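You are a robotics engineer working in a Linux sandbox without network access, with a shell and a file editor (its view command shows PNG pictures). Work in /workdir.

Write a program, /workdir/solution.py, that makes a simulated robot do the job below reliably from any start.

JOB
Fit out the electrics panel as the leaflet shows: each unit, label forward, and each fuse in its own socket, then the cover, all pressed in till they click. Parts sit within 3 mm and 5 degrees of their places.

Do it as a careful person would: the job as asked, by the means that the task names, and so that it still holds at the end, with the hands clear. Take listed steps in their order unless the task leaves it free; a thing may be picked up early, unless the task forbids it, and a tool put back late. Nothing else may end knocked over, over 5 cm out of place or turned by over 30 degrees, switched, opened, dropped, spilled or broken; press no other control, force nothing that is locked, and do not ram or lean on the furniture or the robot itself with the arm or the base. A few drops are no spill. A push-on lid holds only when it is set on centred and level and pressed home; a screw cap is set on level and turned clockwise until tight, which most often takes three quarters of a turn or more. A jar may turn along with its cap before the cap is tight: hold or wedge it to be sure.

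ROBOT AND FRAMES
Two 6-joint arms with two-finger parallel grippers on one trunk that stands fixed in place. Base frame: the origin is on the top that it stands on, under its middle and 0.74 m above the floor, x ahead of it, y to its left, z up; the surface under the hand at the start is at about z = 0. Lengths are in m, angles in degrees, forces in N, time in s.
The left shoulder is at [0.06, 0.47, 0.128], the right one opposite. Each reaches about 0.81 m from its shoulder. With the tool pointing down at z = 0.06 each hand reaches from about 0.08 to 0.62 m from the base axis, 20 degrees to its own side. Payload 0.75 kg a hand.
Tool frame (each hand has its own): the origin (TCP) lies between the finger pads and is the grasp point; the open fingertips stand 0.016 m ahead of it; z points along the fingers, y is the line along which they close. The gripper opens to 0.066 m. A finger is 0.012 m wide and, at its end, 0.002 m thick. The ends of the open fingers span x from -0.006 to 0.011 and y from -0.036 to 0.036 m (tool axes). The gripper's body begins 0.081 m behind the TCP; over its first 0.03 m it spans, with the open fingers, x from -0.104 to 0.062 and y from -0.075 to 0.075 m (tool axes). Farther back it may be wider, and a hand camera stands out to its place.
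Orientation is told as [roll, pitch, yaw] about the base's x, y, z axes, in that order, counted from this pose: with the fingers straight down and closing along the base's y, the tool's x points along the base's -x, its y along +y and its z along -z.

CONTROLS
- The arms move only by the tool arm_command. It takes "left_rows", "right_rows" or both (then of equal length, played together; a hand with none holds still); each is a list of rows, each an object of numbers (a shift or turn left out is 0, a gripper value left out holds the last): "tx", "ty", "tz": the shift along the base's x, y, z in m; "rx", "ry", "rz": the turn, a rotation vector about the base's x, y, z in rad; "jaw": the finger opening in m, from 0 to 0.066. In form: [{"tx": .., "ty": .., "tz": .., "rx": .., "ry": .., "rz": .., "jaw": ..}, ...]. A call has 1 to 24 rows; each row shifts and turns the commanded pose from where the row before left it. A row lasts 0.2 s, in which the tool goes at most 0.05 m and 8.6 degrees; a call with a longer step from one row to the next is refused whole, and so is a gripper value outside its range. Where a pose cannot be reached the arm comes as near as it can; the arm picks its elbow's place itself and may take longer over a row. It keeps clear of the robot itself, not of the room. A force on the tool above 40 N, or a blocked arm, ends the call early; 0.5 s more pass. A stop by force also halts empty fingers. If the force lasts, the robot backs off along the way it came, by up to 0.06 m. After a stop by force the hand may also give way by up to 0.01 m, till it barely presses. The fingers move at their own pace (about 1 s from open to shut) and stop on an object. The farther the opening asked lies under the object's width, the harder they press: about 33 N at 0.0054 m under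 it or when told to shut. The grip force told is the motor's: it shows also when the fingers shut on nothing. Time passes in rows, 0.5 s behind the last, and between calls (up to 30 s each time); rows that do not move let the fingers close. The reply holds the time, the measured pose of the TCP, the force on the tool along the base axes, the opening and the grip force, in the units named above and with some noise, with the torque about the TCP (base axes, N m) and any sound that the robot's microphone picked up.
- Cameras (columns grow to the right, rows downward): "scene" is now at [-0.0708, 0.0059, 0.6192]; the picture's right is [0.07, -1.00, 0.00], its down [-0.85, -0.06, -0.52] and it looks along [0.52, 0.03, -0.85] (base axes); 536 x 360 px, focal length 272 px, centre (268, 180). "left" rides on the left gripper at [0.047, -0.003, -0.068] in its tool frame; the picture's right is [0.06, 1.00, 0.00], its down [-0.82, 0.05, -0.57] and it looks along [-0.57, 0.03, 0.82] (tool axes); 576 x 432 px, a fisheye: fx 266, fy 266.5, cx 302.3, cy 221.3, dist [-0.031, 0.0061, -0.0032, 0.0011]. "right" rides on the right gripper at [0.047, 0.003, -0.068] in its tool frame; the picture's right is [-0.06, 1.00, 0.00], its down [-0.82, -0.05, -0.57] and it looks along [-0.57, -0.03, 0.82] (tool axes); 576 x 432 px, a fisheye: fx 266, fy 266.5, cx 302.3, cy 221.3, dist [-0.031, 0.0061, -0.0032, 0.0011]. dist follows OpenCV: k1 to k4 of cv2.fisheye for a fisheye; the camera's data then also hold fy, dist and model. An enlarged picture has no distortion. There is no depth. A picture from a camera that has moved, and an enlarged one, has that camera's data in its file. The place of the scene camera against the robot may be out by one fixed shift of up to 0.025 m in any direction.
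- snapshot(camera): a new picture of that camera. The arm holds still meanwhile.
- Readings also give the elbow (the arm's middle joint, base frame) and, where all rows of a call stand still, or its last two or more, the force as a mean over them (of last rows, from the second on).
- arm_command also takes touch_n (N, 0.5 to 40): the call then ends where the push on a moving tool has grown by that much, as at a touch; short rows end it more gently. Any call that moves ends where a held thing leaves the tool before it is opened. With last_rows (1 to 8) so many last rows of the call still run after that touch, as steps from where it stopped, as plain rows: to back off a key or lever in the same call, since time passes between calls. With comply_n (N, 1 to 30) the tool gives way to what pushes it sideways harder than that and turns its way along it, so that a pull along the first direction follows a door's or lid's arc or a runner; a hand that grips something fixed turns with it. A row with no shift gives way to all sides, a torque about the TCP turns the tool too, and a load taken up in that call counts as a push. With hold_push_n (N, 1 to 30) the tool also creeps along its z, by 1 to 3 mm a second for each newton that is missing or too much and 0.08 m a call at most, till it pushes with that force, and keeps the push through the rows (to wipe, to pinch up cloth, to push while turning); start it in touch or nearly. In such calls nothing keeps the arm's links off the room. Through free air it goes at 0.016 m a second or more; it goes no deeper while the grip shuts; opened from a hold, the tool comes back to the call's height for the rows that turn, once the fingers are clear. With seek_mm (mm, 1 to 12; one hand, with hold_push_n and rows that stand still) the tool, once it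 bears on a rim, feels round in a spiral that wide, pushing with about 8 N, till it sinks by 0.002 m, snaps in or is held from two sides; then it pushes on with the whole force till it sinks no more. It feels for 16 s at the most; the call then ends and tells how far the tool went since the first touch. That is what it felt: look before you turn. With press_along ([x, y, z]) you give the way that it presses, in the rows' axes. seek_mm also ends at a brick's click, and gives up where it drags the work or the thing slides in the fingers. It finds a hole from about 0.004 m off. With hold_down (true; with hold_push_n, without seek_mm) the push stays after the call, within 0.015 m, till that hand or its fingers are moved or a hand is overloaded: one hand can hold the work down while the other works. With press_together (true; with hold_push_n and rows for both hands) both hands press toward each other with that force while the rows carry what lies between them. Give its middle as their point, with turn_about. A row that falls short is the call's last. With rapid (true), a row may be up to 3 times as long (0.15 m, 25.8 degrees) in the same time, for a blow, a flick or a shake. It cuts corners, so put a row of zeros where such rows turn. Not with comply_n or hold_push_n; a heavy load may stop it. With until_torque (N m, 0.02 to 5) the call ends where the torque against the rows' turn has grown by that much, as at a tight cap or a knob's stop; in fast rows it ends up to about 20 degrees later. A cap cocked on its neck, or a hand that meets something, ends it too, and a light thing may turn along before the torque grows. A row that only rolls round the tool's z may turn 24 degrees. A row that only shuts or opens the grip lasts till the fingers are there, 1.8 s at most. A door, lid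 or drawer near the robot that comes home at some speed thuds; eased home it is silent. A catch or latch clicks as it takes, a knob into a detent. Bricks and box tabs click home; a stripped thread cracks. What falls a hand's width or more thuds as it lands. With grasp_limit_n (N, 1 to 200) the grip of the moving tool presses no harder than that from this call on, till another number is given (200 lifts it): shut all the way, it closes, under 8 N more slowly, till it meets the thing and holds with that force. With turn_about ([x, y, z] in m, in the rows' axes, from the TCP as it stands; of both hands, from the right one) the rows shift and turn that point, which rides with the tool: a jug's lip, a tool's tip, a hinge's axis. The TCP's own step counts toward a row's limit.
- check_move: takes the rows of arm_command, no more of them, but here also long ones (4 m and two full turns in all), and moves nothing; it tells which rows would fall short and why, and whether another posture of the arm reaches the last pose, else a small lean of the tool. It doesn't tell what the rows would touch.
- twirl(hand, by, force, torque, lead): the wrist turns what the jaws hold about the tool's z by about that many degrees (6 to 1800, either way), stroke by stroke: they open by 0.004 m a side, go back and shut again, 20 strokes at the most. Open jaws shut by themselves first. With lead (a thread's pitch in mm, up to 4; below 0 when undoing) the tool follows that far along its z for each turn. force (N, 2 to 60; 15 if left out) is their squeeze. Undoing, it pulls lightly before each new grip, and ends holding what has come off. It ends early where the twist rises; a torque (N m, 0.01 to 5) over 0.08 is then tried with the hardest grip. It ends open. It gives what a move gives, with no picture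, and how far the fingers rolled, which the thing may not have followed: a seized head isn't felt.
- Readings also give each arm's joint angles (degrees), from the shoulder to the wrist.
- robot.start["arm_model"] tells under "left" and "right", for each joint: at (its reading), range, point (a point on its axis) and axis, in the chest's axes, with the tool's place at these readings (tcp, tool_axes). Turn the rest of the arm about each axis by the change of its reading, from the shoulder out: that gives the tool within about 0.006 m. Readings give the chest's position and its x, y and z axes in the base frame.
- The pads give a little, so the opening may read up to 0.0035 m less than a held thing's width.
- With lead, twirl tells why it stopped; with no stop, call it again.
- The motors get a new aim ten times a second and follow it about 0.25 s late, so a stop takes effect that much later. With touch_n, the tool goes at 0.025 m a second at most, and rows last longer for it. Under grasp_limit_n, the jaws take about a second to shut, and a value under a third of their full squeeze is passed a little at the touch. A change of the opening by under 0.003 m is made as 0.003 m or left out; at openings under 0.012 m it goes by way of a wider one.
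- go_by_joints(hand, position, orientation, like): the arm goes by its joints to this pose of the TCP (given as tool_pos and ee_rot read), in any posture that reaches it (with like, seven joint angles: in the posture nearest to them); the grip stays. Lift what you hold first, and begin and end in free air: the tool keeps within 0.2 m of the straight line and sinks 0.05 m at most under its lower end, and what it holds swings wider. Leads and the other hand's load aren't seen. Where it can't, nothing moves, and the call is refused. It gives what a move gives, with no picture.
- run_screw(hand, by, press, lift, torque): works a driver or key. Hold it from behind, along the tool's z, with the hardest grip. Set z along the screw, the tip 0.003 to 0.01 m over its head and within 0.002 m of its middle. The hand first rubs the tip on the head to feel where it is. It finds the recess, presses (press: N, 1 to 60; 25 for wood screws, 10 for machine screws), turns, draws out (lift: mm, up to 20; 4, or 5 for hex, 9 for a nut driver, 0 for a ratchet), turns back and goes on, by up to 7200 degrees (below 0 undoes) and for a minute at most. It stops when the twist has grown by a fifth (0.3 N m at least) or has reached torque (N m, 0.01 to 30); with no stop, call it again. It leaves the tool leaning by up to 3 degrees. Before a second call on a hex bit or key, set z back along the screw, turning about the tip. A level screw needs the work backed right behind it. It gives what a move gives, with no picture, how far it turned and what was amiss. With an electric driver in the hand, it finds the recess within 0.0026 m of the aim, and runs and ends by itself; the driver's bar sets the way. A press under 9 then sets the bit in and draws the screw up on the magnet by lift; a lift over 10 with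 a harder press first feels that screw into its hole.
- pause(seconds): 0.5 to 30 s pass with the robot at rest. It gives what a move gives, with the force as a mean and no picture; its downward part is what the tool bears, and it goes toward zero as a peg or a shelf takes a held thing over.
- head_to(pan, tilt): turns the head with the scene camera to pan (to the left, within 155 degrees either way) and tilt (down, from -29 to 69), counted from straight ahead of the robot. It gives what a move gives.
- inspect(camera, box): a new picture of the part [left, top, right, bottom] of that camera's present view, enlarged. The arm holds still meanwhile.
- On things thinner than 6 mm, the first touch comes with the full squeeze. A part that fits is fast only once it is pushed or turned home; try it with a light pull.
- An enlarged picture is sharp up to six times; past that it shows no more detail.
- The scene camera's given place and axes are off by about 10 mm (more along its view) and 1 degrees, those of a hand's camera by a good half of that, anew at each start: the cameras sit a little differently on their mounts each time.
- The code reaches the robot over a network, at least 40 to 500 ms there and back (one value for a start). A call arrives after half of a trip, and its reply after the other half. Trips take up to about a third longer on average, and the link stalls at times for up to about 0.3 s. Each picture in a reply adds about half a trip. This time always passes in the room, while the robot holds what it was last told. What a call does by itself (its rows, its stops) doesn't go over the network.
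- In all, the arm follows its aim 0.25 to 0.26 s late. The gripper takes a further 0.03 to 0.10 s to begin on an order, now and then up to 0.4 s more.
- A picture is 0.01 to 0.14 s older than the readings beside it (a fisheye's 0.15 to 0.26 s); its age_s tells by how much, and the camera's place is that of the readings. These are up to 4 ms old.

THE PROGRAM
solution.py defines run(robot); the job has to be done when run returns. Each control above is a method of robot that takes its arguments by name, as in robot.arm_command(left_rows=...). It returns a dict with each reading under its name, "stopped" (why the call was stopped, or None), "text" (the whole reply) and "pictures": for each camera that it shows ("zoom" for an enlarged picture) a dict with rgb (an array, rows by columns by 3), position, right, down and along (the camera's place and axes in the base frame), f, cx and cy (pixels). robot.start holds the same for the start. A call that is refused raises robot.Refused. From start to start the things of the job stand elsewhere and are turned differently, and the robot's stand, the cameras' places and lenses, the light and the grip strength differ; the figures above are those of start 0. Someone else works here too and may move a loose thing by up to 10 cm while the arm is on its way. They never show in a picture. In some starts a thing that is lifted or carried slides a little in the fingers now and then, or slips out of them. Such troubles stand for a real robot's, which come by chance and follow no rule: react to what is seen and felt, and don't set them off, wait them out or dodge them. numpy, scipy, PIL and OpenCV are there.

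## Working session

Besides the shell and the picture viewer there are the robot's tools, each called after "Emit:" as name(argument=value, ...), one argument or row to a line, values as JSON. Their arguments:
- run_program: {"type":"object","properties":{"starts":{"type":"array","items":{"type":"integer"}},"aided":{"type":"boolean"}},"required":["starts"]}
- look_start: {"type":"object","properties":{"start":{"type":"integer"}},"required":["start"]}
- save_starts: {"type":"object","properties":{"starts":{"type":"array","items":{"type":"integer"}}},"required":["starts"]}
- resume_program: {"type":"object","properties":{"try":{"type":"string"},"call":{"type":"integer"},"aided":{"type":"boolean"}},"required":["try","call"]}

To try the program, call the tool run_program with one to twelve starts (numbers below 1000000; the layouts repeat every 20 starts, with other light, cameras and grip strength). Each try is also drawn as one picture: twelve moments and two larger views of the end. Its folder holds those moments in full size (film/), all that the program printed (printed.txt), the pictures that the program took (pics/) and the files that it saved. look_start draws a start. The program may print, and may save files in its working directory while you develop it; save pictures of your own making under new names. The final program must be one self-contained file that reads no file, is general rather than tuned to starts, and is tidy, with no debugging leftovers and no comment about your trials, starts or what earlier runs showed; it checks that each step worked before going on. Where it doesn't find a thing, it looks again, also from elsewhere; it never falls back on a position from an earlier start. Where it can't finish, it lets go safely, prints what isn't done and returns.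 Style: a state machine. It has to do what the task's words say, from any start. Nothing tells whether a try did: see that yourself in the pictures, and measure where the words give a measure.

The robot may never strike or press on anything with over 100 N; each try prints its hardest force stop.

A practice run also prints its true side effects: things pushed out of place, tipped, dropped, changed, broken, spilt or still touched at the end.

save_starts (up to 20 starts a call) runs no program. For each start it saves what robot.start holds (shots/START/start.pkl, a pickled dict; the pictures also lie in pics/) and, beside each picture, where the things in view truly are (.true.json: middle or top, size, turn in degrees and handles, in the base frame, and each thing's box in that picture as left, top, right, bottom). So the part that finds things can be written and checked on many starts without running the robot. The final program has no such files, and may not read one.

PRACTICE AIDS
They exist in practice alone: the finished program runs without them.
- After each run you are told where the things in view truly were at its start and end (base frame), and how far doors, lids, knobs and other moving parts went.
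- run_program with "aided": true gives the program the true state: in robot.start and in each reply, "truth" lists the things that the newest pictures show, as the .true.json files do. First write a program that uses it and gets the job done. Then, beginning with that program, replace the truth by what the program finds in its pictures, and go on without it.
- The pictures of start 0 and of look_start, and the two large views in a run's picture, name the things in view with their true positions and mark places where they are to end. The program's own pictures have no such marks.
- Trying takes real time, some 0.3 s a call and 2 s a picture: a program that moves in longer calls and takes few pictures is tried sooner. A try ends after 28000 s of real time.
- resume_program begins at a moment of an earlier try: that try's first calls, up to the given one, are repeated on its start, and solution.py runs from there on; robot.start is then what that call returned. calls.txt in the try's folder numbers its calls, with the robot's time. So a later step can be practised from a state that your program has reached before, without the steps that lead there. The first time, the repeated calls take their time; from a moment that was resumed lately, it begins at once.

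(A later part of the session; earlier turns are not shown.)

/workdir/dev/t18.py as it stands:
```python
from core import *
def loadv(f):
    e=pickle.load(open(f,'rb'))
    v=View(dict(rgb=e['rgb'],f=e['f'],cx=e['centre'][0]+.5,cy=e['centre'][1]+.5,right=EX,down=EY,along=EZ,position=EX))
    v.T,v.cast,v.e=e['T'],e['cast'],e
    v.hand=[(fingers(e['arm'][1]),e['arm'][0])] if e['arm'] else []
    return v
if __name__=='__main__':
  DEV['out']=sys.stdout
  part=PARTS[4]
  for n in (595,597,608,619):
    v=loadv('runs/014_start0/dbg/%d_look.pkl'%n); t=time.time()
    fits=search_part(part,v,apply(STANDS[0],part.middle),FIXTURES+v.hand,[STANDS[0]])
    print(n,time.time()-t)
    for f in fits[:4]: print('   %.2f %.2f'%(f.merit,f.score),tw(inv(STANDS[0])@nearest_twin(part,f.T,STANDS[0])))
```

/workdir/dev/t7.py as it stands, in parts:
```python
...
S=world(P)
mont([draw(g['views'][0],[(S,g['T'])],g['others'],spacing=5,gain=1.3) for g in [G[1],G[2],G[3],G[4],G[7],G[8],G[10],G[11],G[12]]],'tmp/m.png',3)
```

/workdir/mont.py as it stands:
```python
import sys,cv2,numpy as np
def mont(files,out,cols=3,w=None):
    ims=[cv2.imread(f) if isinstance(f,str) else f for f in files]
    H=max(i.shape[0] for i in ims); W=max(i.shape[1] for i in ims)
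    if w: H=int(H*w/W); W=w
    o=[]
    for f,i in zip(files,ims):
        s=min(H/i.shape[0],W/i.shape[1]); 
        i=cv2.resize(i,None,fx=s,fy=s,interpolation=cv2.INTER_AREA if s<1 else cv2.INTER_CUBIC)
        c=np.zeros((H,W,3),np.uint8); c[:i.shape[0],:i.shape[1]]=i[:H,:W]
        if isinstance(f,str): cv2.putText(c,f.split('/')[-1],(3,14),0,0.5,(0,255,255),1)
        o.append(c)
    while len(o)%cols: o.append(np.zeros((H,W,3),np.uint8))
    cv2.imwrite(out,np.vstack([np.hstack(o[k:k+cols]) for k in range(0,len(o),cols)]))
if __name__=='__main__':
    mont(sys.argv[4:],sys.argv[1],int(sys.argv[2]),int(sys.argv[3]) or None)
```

```bash
cd /workdir; sed -n '/===== PICK red/,/===== FIND blue/p' runs/018_start0/log.txt | cut -c1-170 | head -150
```

```text
 44 ===== PICK red fuse 98.50 real 86
 44 plan red fuse -0.17 4 -0.15 -0.03 [0.01] ((right [0.00 0.00 -1.00] [0.00 1.00 0.00] [0.00 0.00 15]))
 44 plan red fuse -0.17 4 -0.15 -0.03 [0.01] ((right [0.00 0.00 -1.00] [0.00 1.00 0.00] [0.00 0.00 15]))
 46 look right 1.60 0.69 [-0.15 -0.27 -1.39 -0.80 1.04 -0.10]
 46    truth  red fuse est-true [0.37 0.04 -0.53] tilt 1.8/0 yaw -0.0/-90 true-seat [-58 -150 -26]
 48 look right 1.53 0.62 [0.12 0.04 0.03 -0.10 -0.02 -0.06]
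 48    truth  red fuse est-true [0.49 0.10 -0.50] tilt 1.8/0 yaw -0.1/-90 true-seat [-58 -150 -26]
 49    creep -4 [0.00 0.00 0.00] [0.62 -0.59 -0.56]
 50    creep -3 [-1.90 -2.64 -6.37] [-1.22 -3.08 -7.08]
 51    creep -2 [-1.46 0.73 -4.79] [-2.71 -2.14 -9.16]
 51 TROUBLE something is in the way of the right hand
 51 ===== RECOVER red fuse 129.30 real 97
 54 ===== FIND red fuse 135.40 real 99
 56 overview red fuse (1.10 1.06 0.38 0.14)
 57 zoom red fuse 1.66 [-80 -160 30]
 57    truth  red fuse est-true [0.37 0.13 0.75] tilt 1.5/0 yaw 179.9/-90 true-seat [-58 -150 -26]
 57 overview blue fuse (1.20 0.17 1.17 0.14)
 57 overview yellow fuse (0.65 0.29 0.49 0.67)
 58 zoom yellow fuse 1.44 [-81 -204 30]
 58    truth  yellow fuse est-true [-0.19 0.53 1.45] tilt 1.7/0 yaw -0.1/-90 true-seat [-58 -143 -26]
 58 overview fuse cover (1.36)
 58 ===== PICK red fuse 139.30 real 107
 58 plan red fuse -0.13 3 -0.10 -0.03 [0.01] ((right [0.00 0.00 -1.00] [0.00 -1.00 0.00] [0.00 0.00 15]))
 58 plan red fuse -0.13 3 -0.10 -0.03 [0.01] ((right [0.00 0.00 -1.00] [0.00 -1.00 0.00] [0.00 0.00 15]))
 61 look right 1.31 0.60 [-0.03 -0.16 -0.70 -1.34 -1.39 0.08]
 61    truth  red fuse est-true [0.09 0.21 0.05] tilt 0.4/0 yaw 0.0/-90 true-seat [-58 -150 -26]
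 63 look right 1.51 0.62 [-0.06 0.40 2.03 0.98 3.20 -0.18]
 63    truth  red fuse est-true [0.57 0.45 2.07] tilt 3.0/0 yaw -0.2/-90 true-seat [-58 -150 -26]
 65    creep -3 [0.00 0.00 0.00] [-0.15 -0.23 0.11]
 66    creep -2 [-0.66 -0.69 -3.55] [-0.85 -0.85 -3.44]
 67    creep -1 [-0.20 -1.20 -6.09] [-1.04 -1.89 -8.07]
 68    creep 0 [0.22 0.11 -3.55] [-0.99 -1.77 -9.10]
 68 TROUBLE something is in the way of the right hand
 68 ===== RECOVER red fuse 165.50 real 119
 71 ===== FIND red fuse 171.50 real 122
 74 overview red fuse (1.07 1.07 0.41 0.14)
 75 zoom red fuse 1.66 [-80 -160 30]
 75    truth  red fuse est-true [0.39 0.11 0.71] tilt 1.5/0 yaw 179.9/-90 true-seat [-58 -150 -26]
 75 overview blue fuse (1.17 0.42 1.14 0.14)
 75 overview yellow fuse (0.63 0.31 0.49 0.69)
 76 zoom yellow fuse 1.45 [-81 -204 30]
 76    truth  yellow fuse est-true [-0.15 0.52 1.40] tilt 1.8/0 yaw -0.0/-90 true-seat [-58 -143 -26]
 76 overview fuse cover (1.35)
 76 ===== PICK red fuse 178.90 real 132
 76 plan red fuse 1.43 6 -0.05 -0.03 [1.51] ((right [0.00 -0.00 -1.00] [1.00 0.00 0.00] [0.00 0.00 15]))
 76 plan red fuse 1.43 6 -0.05 -0.03 [1.51] ((right [0.00 -0.00 -1.00] [1.00 0.00 0.00] [0.00 0.00 15]))
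 78 look right 1.59 0.63 [-0.38 0.27 -0.77 0.53 -0.74 0.03]
 78    truth  red fuse est-true [-0.14 0.31 -0.05] tilt 1.6/0 yaw -0.1/-90 true-seat [-58 -150 -26]
 80 look right 1.62 0.64 [0.21 -0.33 0.27 -0.29 -0.09 0.00]
 80    truth  red fuse est-true [0.05 0.02 0.21] tilt 1.3/0 yaw -0.1/-90 true-seat [-58 -150 -26]
 81    creep -3 [0.00 0.00 0.00] [-0.16 0.41 0.30]
 82    creep -2 [-0.58 -1.92 -7.08] [-0.70 -1.37 -6.82]
 83    creep -1 [-0.03 -0.99 -6.56] [-0.86 -2.19 -10]
 83 TROUBLE something is in the way of the right hand
 83 ===== RECOVER red fuse 200.10 real 144
 86 ===== FIND red fuse 206.00 real 147
 88 overview red fuse (1.10 1.08 0.44 0.11)
 89 zoom red fuse 1.66 [-80 -160 30]
 89    truth  red fuse est-true [0.40 0.13 0.84] tilt 1.1/0 yaw -0.0/-90 true-seat [-58 -150 -26]
 89 overview blue fuse (1.17 0.25 1.14 0.05)
 89 overview yellow fuse (0.66 0.33 0.30 0.67)
 90 zoom yellow fuse 1.44 [-81 -204 30]
 90    truth  yellow fuse est-true [-0.15 0.51 1.42] tilt 1.6/0 yaw 180.0/-90 true-seat [-58 -143 -26]
 90 overview fuse cover (1.34)
 90 ===== PICK red fuse 211.10 real 156
 90 plan red fuse 1.36 5 -0.12 -0.03 [1.51] ((right [0.00 -0.00 -1.00] [-1.00 0.00 0.00] [0.00 0.00 15]))
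 90 plan red fuse 1.36 5 -0.12 -0.03 [1.51] ((right [0.00 -0.00 -1.00] [-1.00 0.00 0.00] [0.00 0.00 15]))
 92 look right 1.48 0.64 [0.34 -0.04 -1.08 -1.79 -1.13 0.10]
 92    truth  red fuse est-true [0.54 0.41 -0.24] tilt 1.1/0 yaw 0.1/-90 true-seat [-58 -150 -26]
 94 look right 1.53 0.63 [-0.71 -0.81 0.57 0.05 -0.12 -0.26]
 94    truth  red fuse est-true [-0.19 -0.40 0.34] tilt 1.1/0 yaw -0.2/-90 true-seat [-58 -150 -26]
 95    creep -4 [0.00 0.00 0.00] [0.34 0.27 -1.35]
 96    creep -3 [-1.26 -2.78 -6.87] [-0.87 -2.35 -8.38]
 97    creep -2 [-0.92 -1.40 -4.67] [-1.86 -3.52 -10]
 97 TROUBLE something is in the way of the right hand
 97 ===== RECOVER red fuse 230.40 real 167
100 ===== FIND red fuse 236.60 real 170
102 overview red fuse (1.08 1.08 0.36 0.24)
103 zoom red fuse 1.68 [-80 -160 30]
103    truth  red fuse est-true [0.30 0.19 1.03] tilt 0.9/0 yaw -180.0/-90 true-seat [-58 -150 -26]
103 overview blue fuse (1.18 0.36 1.17 0.06)
103 overview yellow fuse (0.65 0.31 0.34 0.69)
104 zoom yellow fuse 1.45 [-81 -204 30]
104    truth  yellow fuse est-true [-0.15 0.51 1.38] tilt 1.8/0 yaw -0.0/-90 true-seat [-58 -143 -26]
104 overview fuse cover (1.36)
104 ===== PICK red fuse 240.80 real 179
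104 plan red fuse 1.29 4 -0.18 -0.03 [1.51] ((right [0.00 0.00 -1.00] [0.00 1.00 0.00] [0.00 0.00 15]))
104 plan red fuse 1.29 4 -0.18 -0.03 [1.51] ((right [0.00 0.00 -1.00] [0.00 1.00 0.00] [0.00 0.00 15]))
106 look right 1.62 0.70 [-0.02 -0.16 -1.66 -0.71 1.15 0.05]
106    truth  red fuse est-true [0.46 0.16 -0.63] tilt 1.7/0 yaw 0.1/-90 true-seat [-58 -150 -26]
108 look right 1.56 0.64 [0.03 0.07 0.36 0.08 0.06 -0.04]
108    truth  red fuse est-true [0.50 0.22 -0.27] tilt 1.8/0 yaw 0.0/-90 true-seat [-58 -150 -26]
109    creep -3 [0.00 0.00 0.00] [-0.72 -0.41 0.11]
110    creep -2 [-0.91 -0.41 -4.51] [-1.66 -0.76 -4.42]
111    creep -1 [0.31 -1.47 -7.02] [-1.32 -2.10 -9.62]
111 TROUBLE something is in the way of the right hand
111 ===== RECOVER red fuse 260.50 real 189
114 ===== FIND red fuse 266.50 real 192
116 overview red fuse (1.08 1.07 0.49 0.10)
117 zoom red fuse 1.66 [-80 -160 29]
117    truth  red fuse est-true [0.52 0.06 0.46] tilt 1.6/0 yaw -0.0/-90 true-seat [-58 -150 -26]
117 overview blue fuse (1.17 0.26 1.17 0.20)
117 overview yellow fuse (0.67 0.36 0.39 0.69)
118 zoom yellow fuse 1.44 [-81 -204 31]
118    truth  yellow fuse est-true [-0.26 0.58 1.58] tilt 1.8/0 yaw -0.1/-90 true-seat [-58 -143 -26]
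118 overview fuse cover (1.34)
118 ===== PICK red fuse 270.40 real 200
118 plan red fuse 1.46 3 -0.02 -0.03 [1.51] ((right [0.00 0.00 -1.00] [0.00 -1.00 0.00] [0.00 0.00 15]))
118 plan red fuse 1.46 3 -0.02 -0.03 [1.51] ((right [0.00 0.00 -1.00] [0.00 -1.00 0.00] [0.00 0.00 15]))
121 look right 1.24 0.57 [1.64 -0.03 1.43 -1.05 -6.41 -0.38]
121    truth  red fuse est-true [1.10 0.18 1.82] tilt 5.1/0 yaw -0.5/-90 true-seat [-58 -150 -26]
123 look right 1.56 0.62 [-2.10 0.02 -1.33 -1.04 4.92 0.56]
123    truth  red fuse est-true [-0.04 0.39 0.34] tilt 1.1/0 yaw 0.1/-90 true-seat [-58 -150 -26]
125    creep -3 [0.00 0.00 0.00] [0.67 0.26 -1.03]
126    creep -2 [-1.26 -2.50 -7.03] [-0.55 -2.08 -8.14]
127    creep -1 [-0.79 -0.79 -2.85] [-1.45 -2.74 -8.10]
128    creep 0 [-0.62 -0.43 -1.26] [-2.19 -3.22 -8.22]
128 TROUBLE something is in the way of the right hand
128 ===== RECOVER red fuse 297.00 real 213
131 ===== FIND red fuse 302.90 real 216
134 overview red fuse (1.11 1.09 0.44 0.14)
135 zoom red fuse 1.67 [-80 -160 29]
135    truth  red fuse est-true [0.80 -0.11 -0.15] tilt 1.9/0 yaw 0.0/-90 true-seat [-58 -150 -26]
135 overview blue fuse (1.17 0.27 1.16 0.14)
135 overview yellow fuse (0.71 0.25 0.39 0.66)
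136 zoom yellow fuse 1.42 [-80 -205 30]
136    truth  yellow fuse est-true [0.03 0.37 1.02] tilt 1.5/0 yaw -179.8/-90 true-seat [-58 -143 -26]
136 overview fuse cover (1.35)
136 ===== PICK red fuse 310.10 real 224
136 plan red fuse 3.18 37 0.18 -0.03 [3.03] ((right [0.00 0.00 -1.00] [0.00 1.00 0.00] [-3.00 0.00 15]))
136 plan red fuse 3.18 37 0.18 -0.03 [3.03] ((right [0.00 0.00 -1.00] [0.00 1.00 0.00] [3.00 0.00 15]))
138 look right 1.61 0.72 [-2.38 0.26 1.86 -0.78 4.14 -0.05]
138    truth  red fuse est-true [-0.83 0.24 1.73] tilt 5.6/0 yaw 0.0/-90 true-seat [-58 -150 -26]
140 look right 1.58 0.68 [0.55 -0.17 -0.73 -0.42 -1.11 -0.28]
140    truth  red fuse est-true [-0.54 0.15 0.96] tilt 4.5/0 yaw -0.3/-90 true-seat [-58 -150 -26]
141    creep -4 [0.00 0.00 0.00] [-0.26 -1.20 -0.43]
142    creep -3 [-0.95 -0.90 -4.67] [-1.22 -2.03 -5.13]
143    creep -2 [-0.04 0.35 -4.77] [-1.30 -1.63 -7.91]
144    creep -1 [-0.20 0.20 -3.65] [-1.67 -1.54 -9.65]
144 TROUBLE something is in the way of the right hand
144 ===== RECOVER red fuse 329.60 real 234
147 ===== FIND red fuse 335.40 real 236
149 overview red fuse (1.08 1.07 0.45 0.11)
150 zoom red fuse 1.66 [-80 -160 29]
150    truth  red fuse est-true [0.66 -0.03 0.22] tilt 1.6/0 yaw 0.1/-90 true-seat [-58 -150 -26]
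150 overview blue fuse (1.18 0.31 1.15 0.11)
150 overview yellow fuse (0.66 0.29 0.44 0.68)
151 zoom yellow fuse 1.45 [-81 -205 30]
151    truth  yellow fuse est-true [-0.13 0.50 1.39] tilt 1.6/0 yaw -180.0/-90 true-seat [-58 -143 -26]
151 overview fuse cover (1.34)
```

```bash
cd /workdir; sed -n '/===== INSPECT yellow/,/===== CHOOSE/p' runs/018_start0/log.txt | cut -c1-150 | head -90; grep -n -B22 "at 46 N" runs/018_start0/log.txt | cut -c1-170 | head -30
```

```text
376 ===== INSPECT yellow fuse 837.80 real 633
377    slid? 0.54 inf
377 hold right 0.28 0.54 213.10 4.00 [-0.27 0.19 0.18 0.72 2.26 -0.06]
377    truth  yellow fuse est-true [0.49 0.35 0.96] tilt 0.2/0 yaw -0.0/-90 true-seat [-58 -143 20]
377 plan yellow fuse -0.04 1 0.00 -0.04 [0.00] ((right [-0.02 0.00 -1.00] [0.01 -1.00 -0.00] [-0.45 0.04 15]))
377 plan yellow fuse -0.04 1 0.00 -0.04 [0.00] ((right [0.02 -0.00 -1.00] [-0.01 1.00 -0.00] [0.45 -0.04 15]))
377 ===== INSERT yellow fuse 837.80 real 635
379    slid? 0.55 0.54
379 hold right 0.26 0.55 208.50 4.00 [-0.58 -0.18 1.34 -0.87 0.31 -0.52]
379    truth  yellow fuse est-true [-0.19 -0.77 -0.31] tilt 1.0/0 yaw 0.4/-90 true-seat [-0.50 0.00 36]
380 seat 0.69 899.65 [-1.04 -0.82 -0.04 -0.07 -0.01 -0.04]
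380 align [0.43 -0.15 35 -0.83 -0.41 0.41]
382 hold right 0.27 0.66 201.10 4.00 [0.12 0.20 -0.16 0.20 -0.19 -1.02]
382    truth  yellow fuse est-true [-0.43 -0.57 -0.49] tilt 0.3/1 yaw 1.1/-90 true-seat [1.50 0.00 17]
383 seat 0.70 788.65 [-0.56 -0.20 -0.06 0.13 0.03 0.04]
383 align [1.57 -0.30 16 0.02 0.23 1.02]
385 hold right 0.28 0.61 200.30 4.00 [-0.22 -0.00 0.33 -0.05 0.30 0.02]
385    truth  yellow fuse est-true [0.09 -0.50 -0.15] tilt 0.4/1 yaw 0.0/-91 true-seat [1.50 -1.00 25]
386 seat 0.71 838.35 [-0.41 -0.34 -0.23 0.12 -0.11 -0.03]
386 align [2.11 -1.09 25 -0.02 -0.28 0.04]
386    creep -4 [0.00 0.00 0.00] [-1.35 0.74 -0.28]
387    creep -3 [-0.17 -0.89 -2.87] [-1.45 -0.03 -3.17]
388    creep -2 [0.14 0.04 -0.73] [-1.40 -0.03 -2.70]
389    creep -1 [0.53 -0.04 -1.60] [-0.92 -0.10 -3.99]
390    creep 0 [0.12 -0.32 -1.78] [-0.81 -0.38 -5.12]
391    creep 1 [0.42 -0.46 -2.14] [-0.45 -0.80 -6.54]
392    creep 2 [0.47 -0.81 -1.85] [0.03 -1.53 -7.53]
393    creep 3 [0.58 -0.51 -0.65] [0.53 -1.99 -7.42]
394 hold right 0.30 0.70 199.90 4.00 [0.07 0.03 -0.14 0.06 0.02 -0.10]
394    truth  yellow fuse est-true [0.43 0.01 0.30] tilt 1.1/1 yaw 0.3/-91 true-seat [-1.50 0.00 13]
395 seat 0.70 786.05 [-0.37 0.05 0.36 0.16 -0.01 0.07]
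395 align [-0.55 0.13 13 0.60 -0.81 0.20]
395    lower [-0.56 0.09 13] [0.53 -1.99 -7.42] [1.50 4.00 2.90]
395    push 0 [-0.56 0.09 13] [1.50 4.00 2.90] 0.00
396    push 3 [-2.68 -2.48 5.85] [1.00 2.20 9.50] 0.92
397    push 6 [-1.11 -0.52 4.06] [1.50 1.70 13] 0.22
398    push 9 [-0.83 -0.56 2.08] [1.60 1.50 14] 0.12
399    TEXT heard: snap
399    push 12 [-0.65 -0.42 -1.34] [-1.50 -0.80 16] 0.22
400    truth  yellow fuse est-true [0.37 -0.50 -0.73] tilt 1.0/2 yaw 0.2/-91 true-seat [-1.50 0.00 -0.25]
403 ===== CHECK yellow fuse 874.00 real 675
405 seat 0.65 1020.45 [-0.48 -0.25 0.10 0.12 -0.04 -0.08]
406 check True 0.40 [0.62 -0.43 0.72 -1.13 -1.83 -1.34]
406    truth  yellow fuse est-true [0.82 -0.24 0.96] tilt 2.1/1 yaw -1.3/-91 true-seat [-0.50 0.00 -0.25]
406 ===== CHOOSE yellow fuse 876.20 real 678
301-233    creep -1 [-0.69 0.43 -5.46] [-2.54 2.90 -8.76]
302-233 TROUBLE something is in the way of the left hand
303-233 ===== RECOVER blue fuse 496.10 real 379
304-236 ===== FIND blue fuse 502.10 real 382
305-238 overview blue fuse (0.67 0.20 1.15 0.20)
306-239 zoom blue fuse 1.59 [-15 165 29]
307-239    truth  blue fuse est-true [0.76 0.11 0.22] tilt 1.3/0 yaw -0.0/-90 true-seat [6.50 201 -26]
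308-239 overview yellow fuse (0.81 0.21 0.40 0.69)
309-239 overview fuse cover (1.35)
310-239 ===== PICK blue fuse 506.10 real 387
311-239 plan blue fuse 1.25 18 0.45 0.80 [0.01] ((left [0.26 0.00 -0.97] [0.00 -1.00 0.00] [0.00 0.00 15]))
312-239 plan blue fuse 1.41 18 0.52 0.86 [0.03] ((left [0.26 0.00 -0.97] [0.00 -1.00 0.00] [-3.00 0.00 15]))
313-242 look left 1.40 0.60 [-4.55 -0.70 6.51 -2.20 12 0.04]
314-242    truth  blue fuse est-true [-1.73 -0.12 6.57] tilt 12.9/0 yaw -0.4/-90 true-seat [6.50 201 -26]
315-242 plan blue fuse 0.51 16 -0.29 0.80 [0.01] ((left [0.26 0.00 -0.97] [0.00 -1.00 0.00] [0.00 0.00 15]))
316-242 plan blue fuse 0.98 16 0.18 0.80 [0.01] ((left [0.26 0.00 -0.97] [0.00 -1.00 0.00] [0.00 0.00 15]))
317-244 look left 1.35 0.57 [7.45 1.12 -3.90 3.31 -19 0.56]
318-244    truth  blue fuse est-true [1.49 0.17 1.28] tilt 6.4/0 yaw 0.6/-90 true-seat [6.50 201 -26]
319-244 plan blue fuse 1.14 13 0.33 0.79 [0.03] ((left [0.26 0.00 -0.97] [0.00 -1.00 0.00] [3.00 0.00 15]))
320-244 plan blue fuse 0.77 12 -0.03 0.80 [0.01] ((left [0.26 0.00 -0.97] [0.00 -1.00 0.00] [0.00 0.00 15]))
321-246 look left 1.45 0.60 [11 -0.66 13 -1.50 -66 0.12]
322-246    truth  blue fuse est-true [2.82 -0.33 8.66] tilt 72.2/0 yaw 2.5/-90 true-seat [6.50 201 -26]
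323:247    TEXT stopped in row 13 (left hand): the force on the tool passed its limit at 46 N (the readings are from after the stop); the commanded pose is now the me
324:247 TROUBLE the left arm was stopped: stopped in row 13 (left hand): the force on the tool passed its limit at 46 N (the readings are from after the stop); the comman
```

```bash
cd /workdir; sed -n '/===== INSPECT red/,/===== CHOOSE/p' runs/018_start0/log.txt | cut -c1-150 | head -90; grep -E "=====" runs/018_start0/log.txt | grep -v -E "RECOVER|FIND|PICK" | cut -c1-80
```

```text
166 ===== INSPECT red fuse 373.10 real 261
167    slid? 0.74 inf
167 hold right 0.49 0.74 168.30 4.00 [-1.56 0.16 2.71 1.24 2.49 0.40]
167    truth  red fuse est-true [-0.51 -0.26 0.06] tilt 1.7/2 yaw -0.7/-90 true-seat [-58 -149 19]
167 plan red fuse -0.30 1 0.00 -0.30 [0.00] ((right [-0.03 -0.00 -1.00] [0.01 -1.00 0.00] [-3.58 -0.08 19]))
167 plan red fuse -0.30 1 0.00 -0.30 [0.00] ((right [0.03 0.00 -1.00] [-0.01 1.00 0.00] [3.58 0.08 19]))
167 ===== INSERT red fuse 373.10 real 263
169 hold right 0.36 0.61 177.10 4.00 [-0.35 -0.31 0.17 -0.48 1.04 0.81]
169    truth  red fuse est-true [-0.27 -0.54 0.23] tilt 1.0/1 yaw -0.9/-90 true-seat [-0.50 1.00 39]
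170 seat 0.70 922.70 [-0.38 -0.23 0.22 0.14 0.04 -0.00]
170 align [-0.25 0.73 39 -0.50 -1.01 -0.86]
172    slid? 0.74 0.61
172 hold right 0.41 0.74 186.80 4.00 [-1.95 -0.14 -0.18 -1.25 6.90 -1.03]
172    truth  red fuse est-true [0.81 -0.52 0.88] tilt 6.9/1 yaw 1.4/-89 true-seat [1.50 0.00 18]
172 ===== INSPECT red fuse 381.90 real 274
173 hold right 0.40 0.79 184.90 4.00 [-0.05 -0.08 0.41 -0.20 -0.30 0.03]
173    truth  red fuse est-true [0.63 -0.52 0.44] tilt 6.6/1 yaw 1.4/-89 true-seat [1.50 0.00 18]
173 plan red fuse -0.16 1 0.00 -0.16 [0.00] ((right [-0.16 0.03 -0.99] [-0.00 -1.00 -0.03] [-2.85 -0.22 18]))
173 plan red fuse -0.16 1 0.00 -0.16 [0.00] ((right [0.16 -0.03 -0.99] [0.00 1.00 -0.03] [2.85 0.22 18]))
173 ===== INSERT red fuse 381.90 real 276
175    slid? 0.87 0.79
175 hold right 0.47 0.87 169.60 4.00 [1.84 0.54 0.31 1.78 -6.43 -0.15]
175    truth  red fuse est-true [-0.12 0.04 -0.85] tilt 6.7/7 yaw 0.3/-90 true-seat [-0.50 -1.00 37]
175 ===== INSPECT red fuse 386.90 real 280
176 hold right 0.47 0.89 168.60 4.00 [0.05 0.02 -0.00 0.05 -0.19 -0.06]
176    truth  red fuse est-true [-0.14 0.04 -0.87] tilt 6.9/7 yaw 0.4/-90 true-seat [-0.50 -1.00 37]
176 plan red fuse -0.29 1 0.00 -0.29 [0.00] ((right [-0.05 -0.00 -1.00] [-0.00 -1.00 0.00] [-3.30 -0.05 19]))
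176 plan red fuse -0.29 1 0.00 -0.29 [0.00] ((right [0.05 0.00 -1.00] [0.00 1.00 0.00] [3.30 0.05 19]))
176 ===== INSERT red fuse 386.90 real 282
178    slid? 0.64 0.89
178 hold right 0.38 0.64 168.90 4.00 [0.07 -0.05 -0.16 -0.65 0.04 -0.21]
178    truth  red fuse est-true [-0.38 -0.26 -1.16] tilt 0.7/0 yaw 0.3/-90 true-seat [-0.50 0.00 38]
179 seat 0.70 934.80 [-0.35 -0.61 -0.42 0.07 -0.01 -0.06]
179 align [-0.50 0.27 37 -0.74 -0.08 0.41]
181    slid? 0.83 0.64
181 hold right 0.38 0.83 173.10 4.00 [1.30 -0.06 -0.85 -0.28 -3.22 -0.13]
181    truth  red fuse est-true [0.21 -0.90 -0.47] tilt 3.3/1 yaw 0.0/-91 true-seat [-1.50 0.00 14]
182 seat 0.69 990.70 [-0.34 -0.32 -0.51 0.15 -0.09 -0.01]
182 align [-1.49 -0.59 14 -0.46 3.40 0.04]
184 hold right 0.34 0.66 172.50 4.00 [-0.42 0.06 0.15 -0.05 1.43 -0.20]
184    truth  red fuse est-true [-0.22 -0.57 -0.20] tilt 1.7/3 yaw -0.1/-91 true-seat [-0.50 1.00 27]
185 seat 0.70 980.10 [-0.65 -0.08 -0.11 0.15 0.04 0.02]
185 align [0.21 0.62 27 0.07 -1.72 -0.08]
187 hold right 0.38 0.77 170.90 4.00 [-0.28 -0.08 0.33 -0.05 0.36 0.13]
187    truth  red fuse est-true [-0.17 -0.47 -0.32] tilt 0.6/2 yaw -0.2/-91 true-seat [0.50 -1.00 22]
188 seat 0.72 957.30 [-0.55 -0.40 -0.19 0.16 0.02 -0.03]
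188 align [0.96 -0.95 22 0.15 -0.54 -0.18]
188    creep -3 [0.00 0.00 0.00] [-0.59 0.93 -2.52]
189    creep -2 [0.26 -0.16 -2.58] [-0.32 0.79 -5.11]
190    creep -1 [-0.38 -1.73 -3.98] [-0.64 -0.75 -8.11]
191    creep 0 [-0.66 -2.10 -3.37] [-1.28 -2.66 -9.89]
192    slid? 0.62 0.77
192 hold right 0.33 0.62 217.80 4.00 [1.55 0.17 -4.93 -1.33 -0.04 -0.26]
192    truth  red fuse est-true [1.29 -1.52 5.10] tilt 0.9/2 yaw 0.1/-91 true-seat [0.50 2.00 18]
193 seat 0.70 981.40 [-0.56 0.15 0.89 0.22 0.00 -0.01]
193 align [2.48 0.35 22 -0.64 -0.80 0.10]
193    lower [2.48 0.26 22] [-1.28 -2.66 -9.89] [2.30 3.40 1.70]
193    push 0 [2.48 0.26 22] [2.30 3.40 1.70] 0.00
194    push 3 [1.33 -1.97 12] [1.30 1.70 2.90] 1.03
195    TEXT heard: snap
195    push 6 [1.64 -1.25 4.20] [0.00 1.40 9.60] 0.72
196    truth  red fuse est-true [1.52 -0.93 5.34] tilt 1.1/2 yaw 0.1/-91 true-seat [-0.50 0.00 -0.25]
199 ===== CHECK red fuse 420.20 real 321
201 seat 0.66 882.10 [-0.54 -0.18 -0.03 0.17 0.02 0.01]
202 check True 0.57 [0.32 -0.10 1.22 -0.18 -0.34 -0.79]
202    truth  red fuse est-true [0.77 -0.06 0.47] tilt 0.4/1 yaw -0.8/-91 true-seat [-0.50 0.00 0.75]
202 ===== CHOOSE red fuse 422.40 real 326
  0 ===== SET_UP None 0 real 0
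 35 ===== CHOOSE None 98.50 real 67
166 ===== INSPECT red fuse 373.10 real 261
167 ===== INSERT red fuse 373.10 real 263
172 ===== INSPECT red fuse 381.90 real 274
173 ===== INSERT red fuse 381.90 real 276
175 ===== INSPECT red fuse 386.90 real 280
176 ===== INSERT red fuse 386.90 real 282
199 ===== CHECK red fuse 420.20 real 321
202 ===== CHOOSE red fuse 422.40 real 326
343 ===== CHOOSE blue fuse 774.40 real 590
376 ===== INSPECT yellow fuse 837.80 real 633
377 ===== INSERT yellow fuse 837.80 real 635
403 ===== CHECK yellow fuse 874.00 real 675
406 ===== CHOOSE yellow fuse 876.20 real 678
527 ===== CHOOSE blue fuse 1176.90 real 867
527 ===== FINISH blue fuse 1176.90 real 867
```

```bash
cd /workdir; D=runs/018_start0/dbg; cat > dev/t20.py <<'EOF'
from t18 import *
ims=[]
for f in sys.argv[2:]:
    v=loadv(f); part=PARTS[int(sys.argv[1])]; T=v.e['poses'][0] if v.e['poses'] else None
    ims.append(np.clip(v.rgb[:,:,::-1]*1.3,0,255).astype(np.uint8)); cv2.putText(ims[-1],f.split('/')[-1],(3,18),0,.7,(0,255,255),2)
mont(ims,'tmp/m.png',4,400)
EOF
python dev/t20.py 4 $D/{167,172,192,377,394}_hold.pkl $D/{242,246}_look.pkl $D/400_scene.pkl; python mont.py tmp/m2.png 4 400 $D/{167,172,192,377,394}_hold.jpg $D/{242,246}_look.jpg $D/406_check.jpg; python -c "
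import cv2,numpy as np; cv2.imwrite('tmp/m.png',np.vstack([cv2.imread('tmp/m.png'),cv2.imread('tmp/m2.png')]))"
```

```text
(no output)
```

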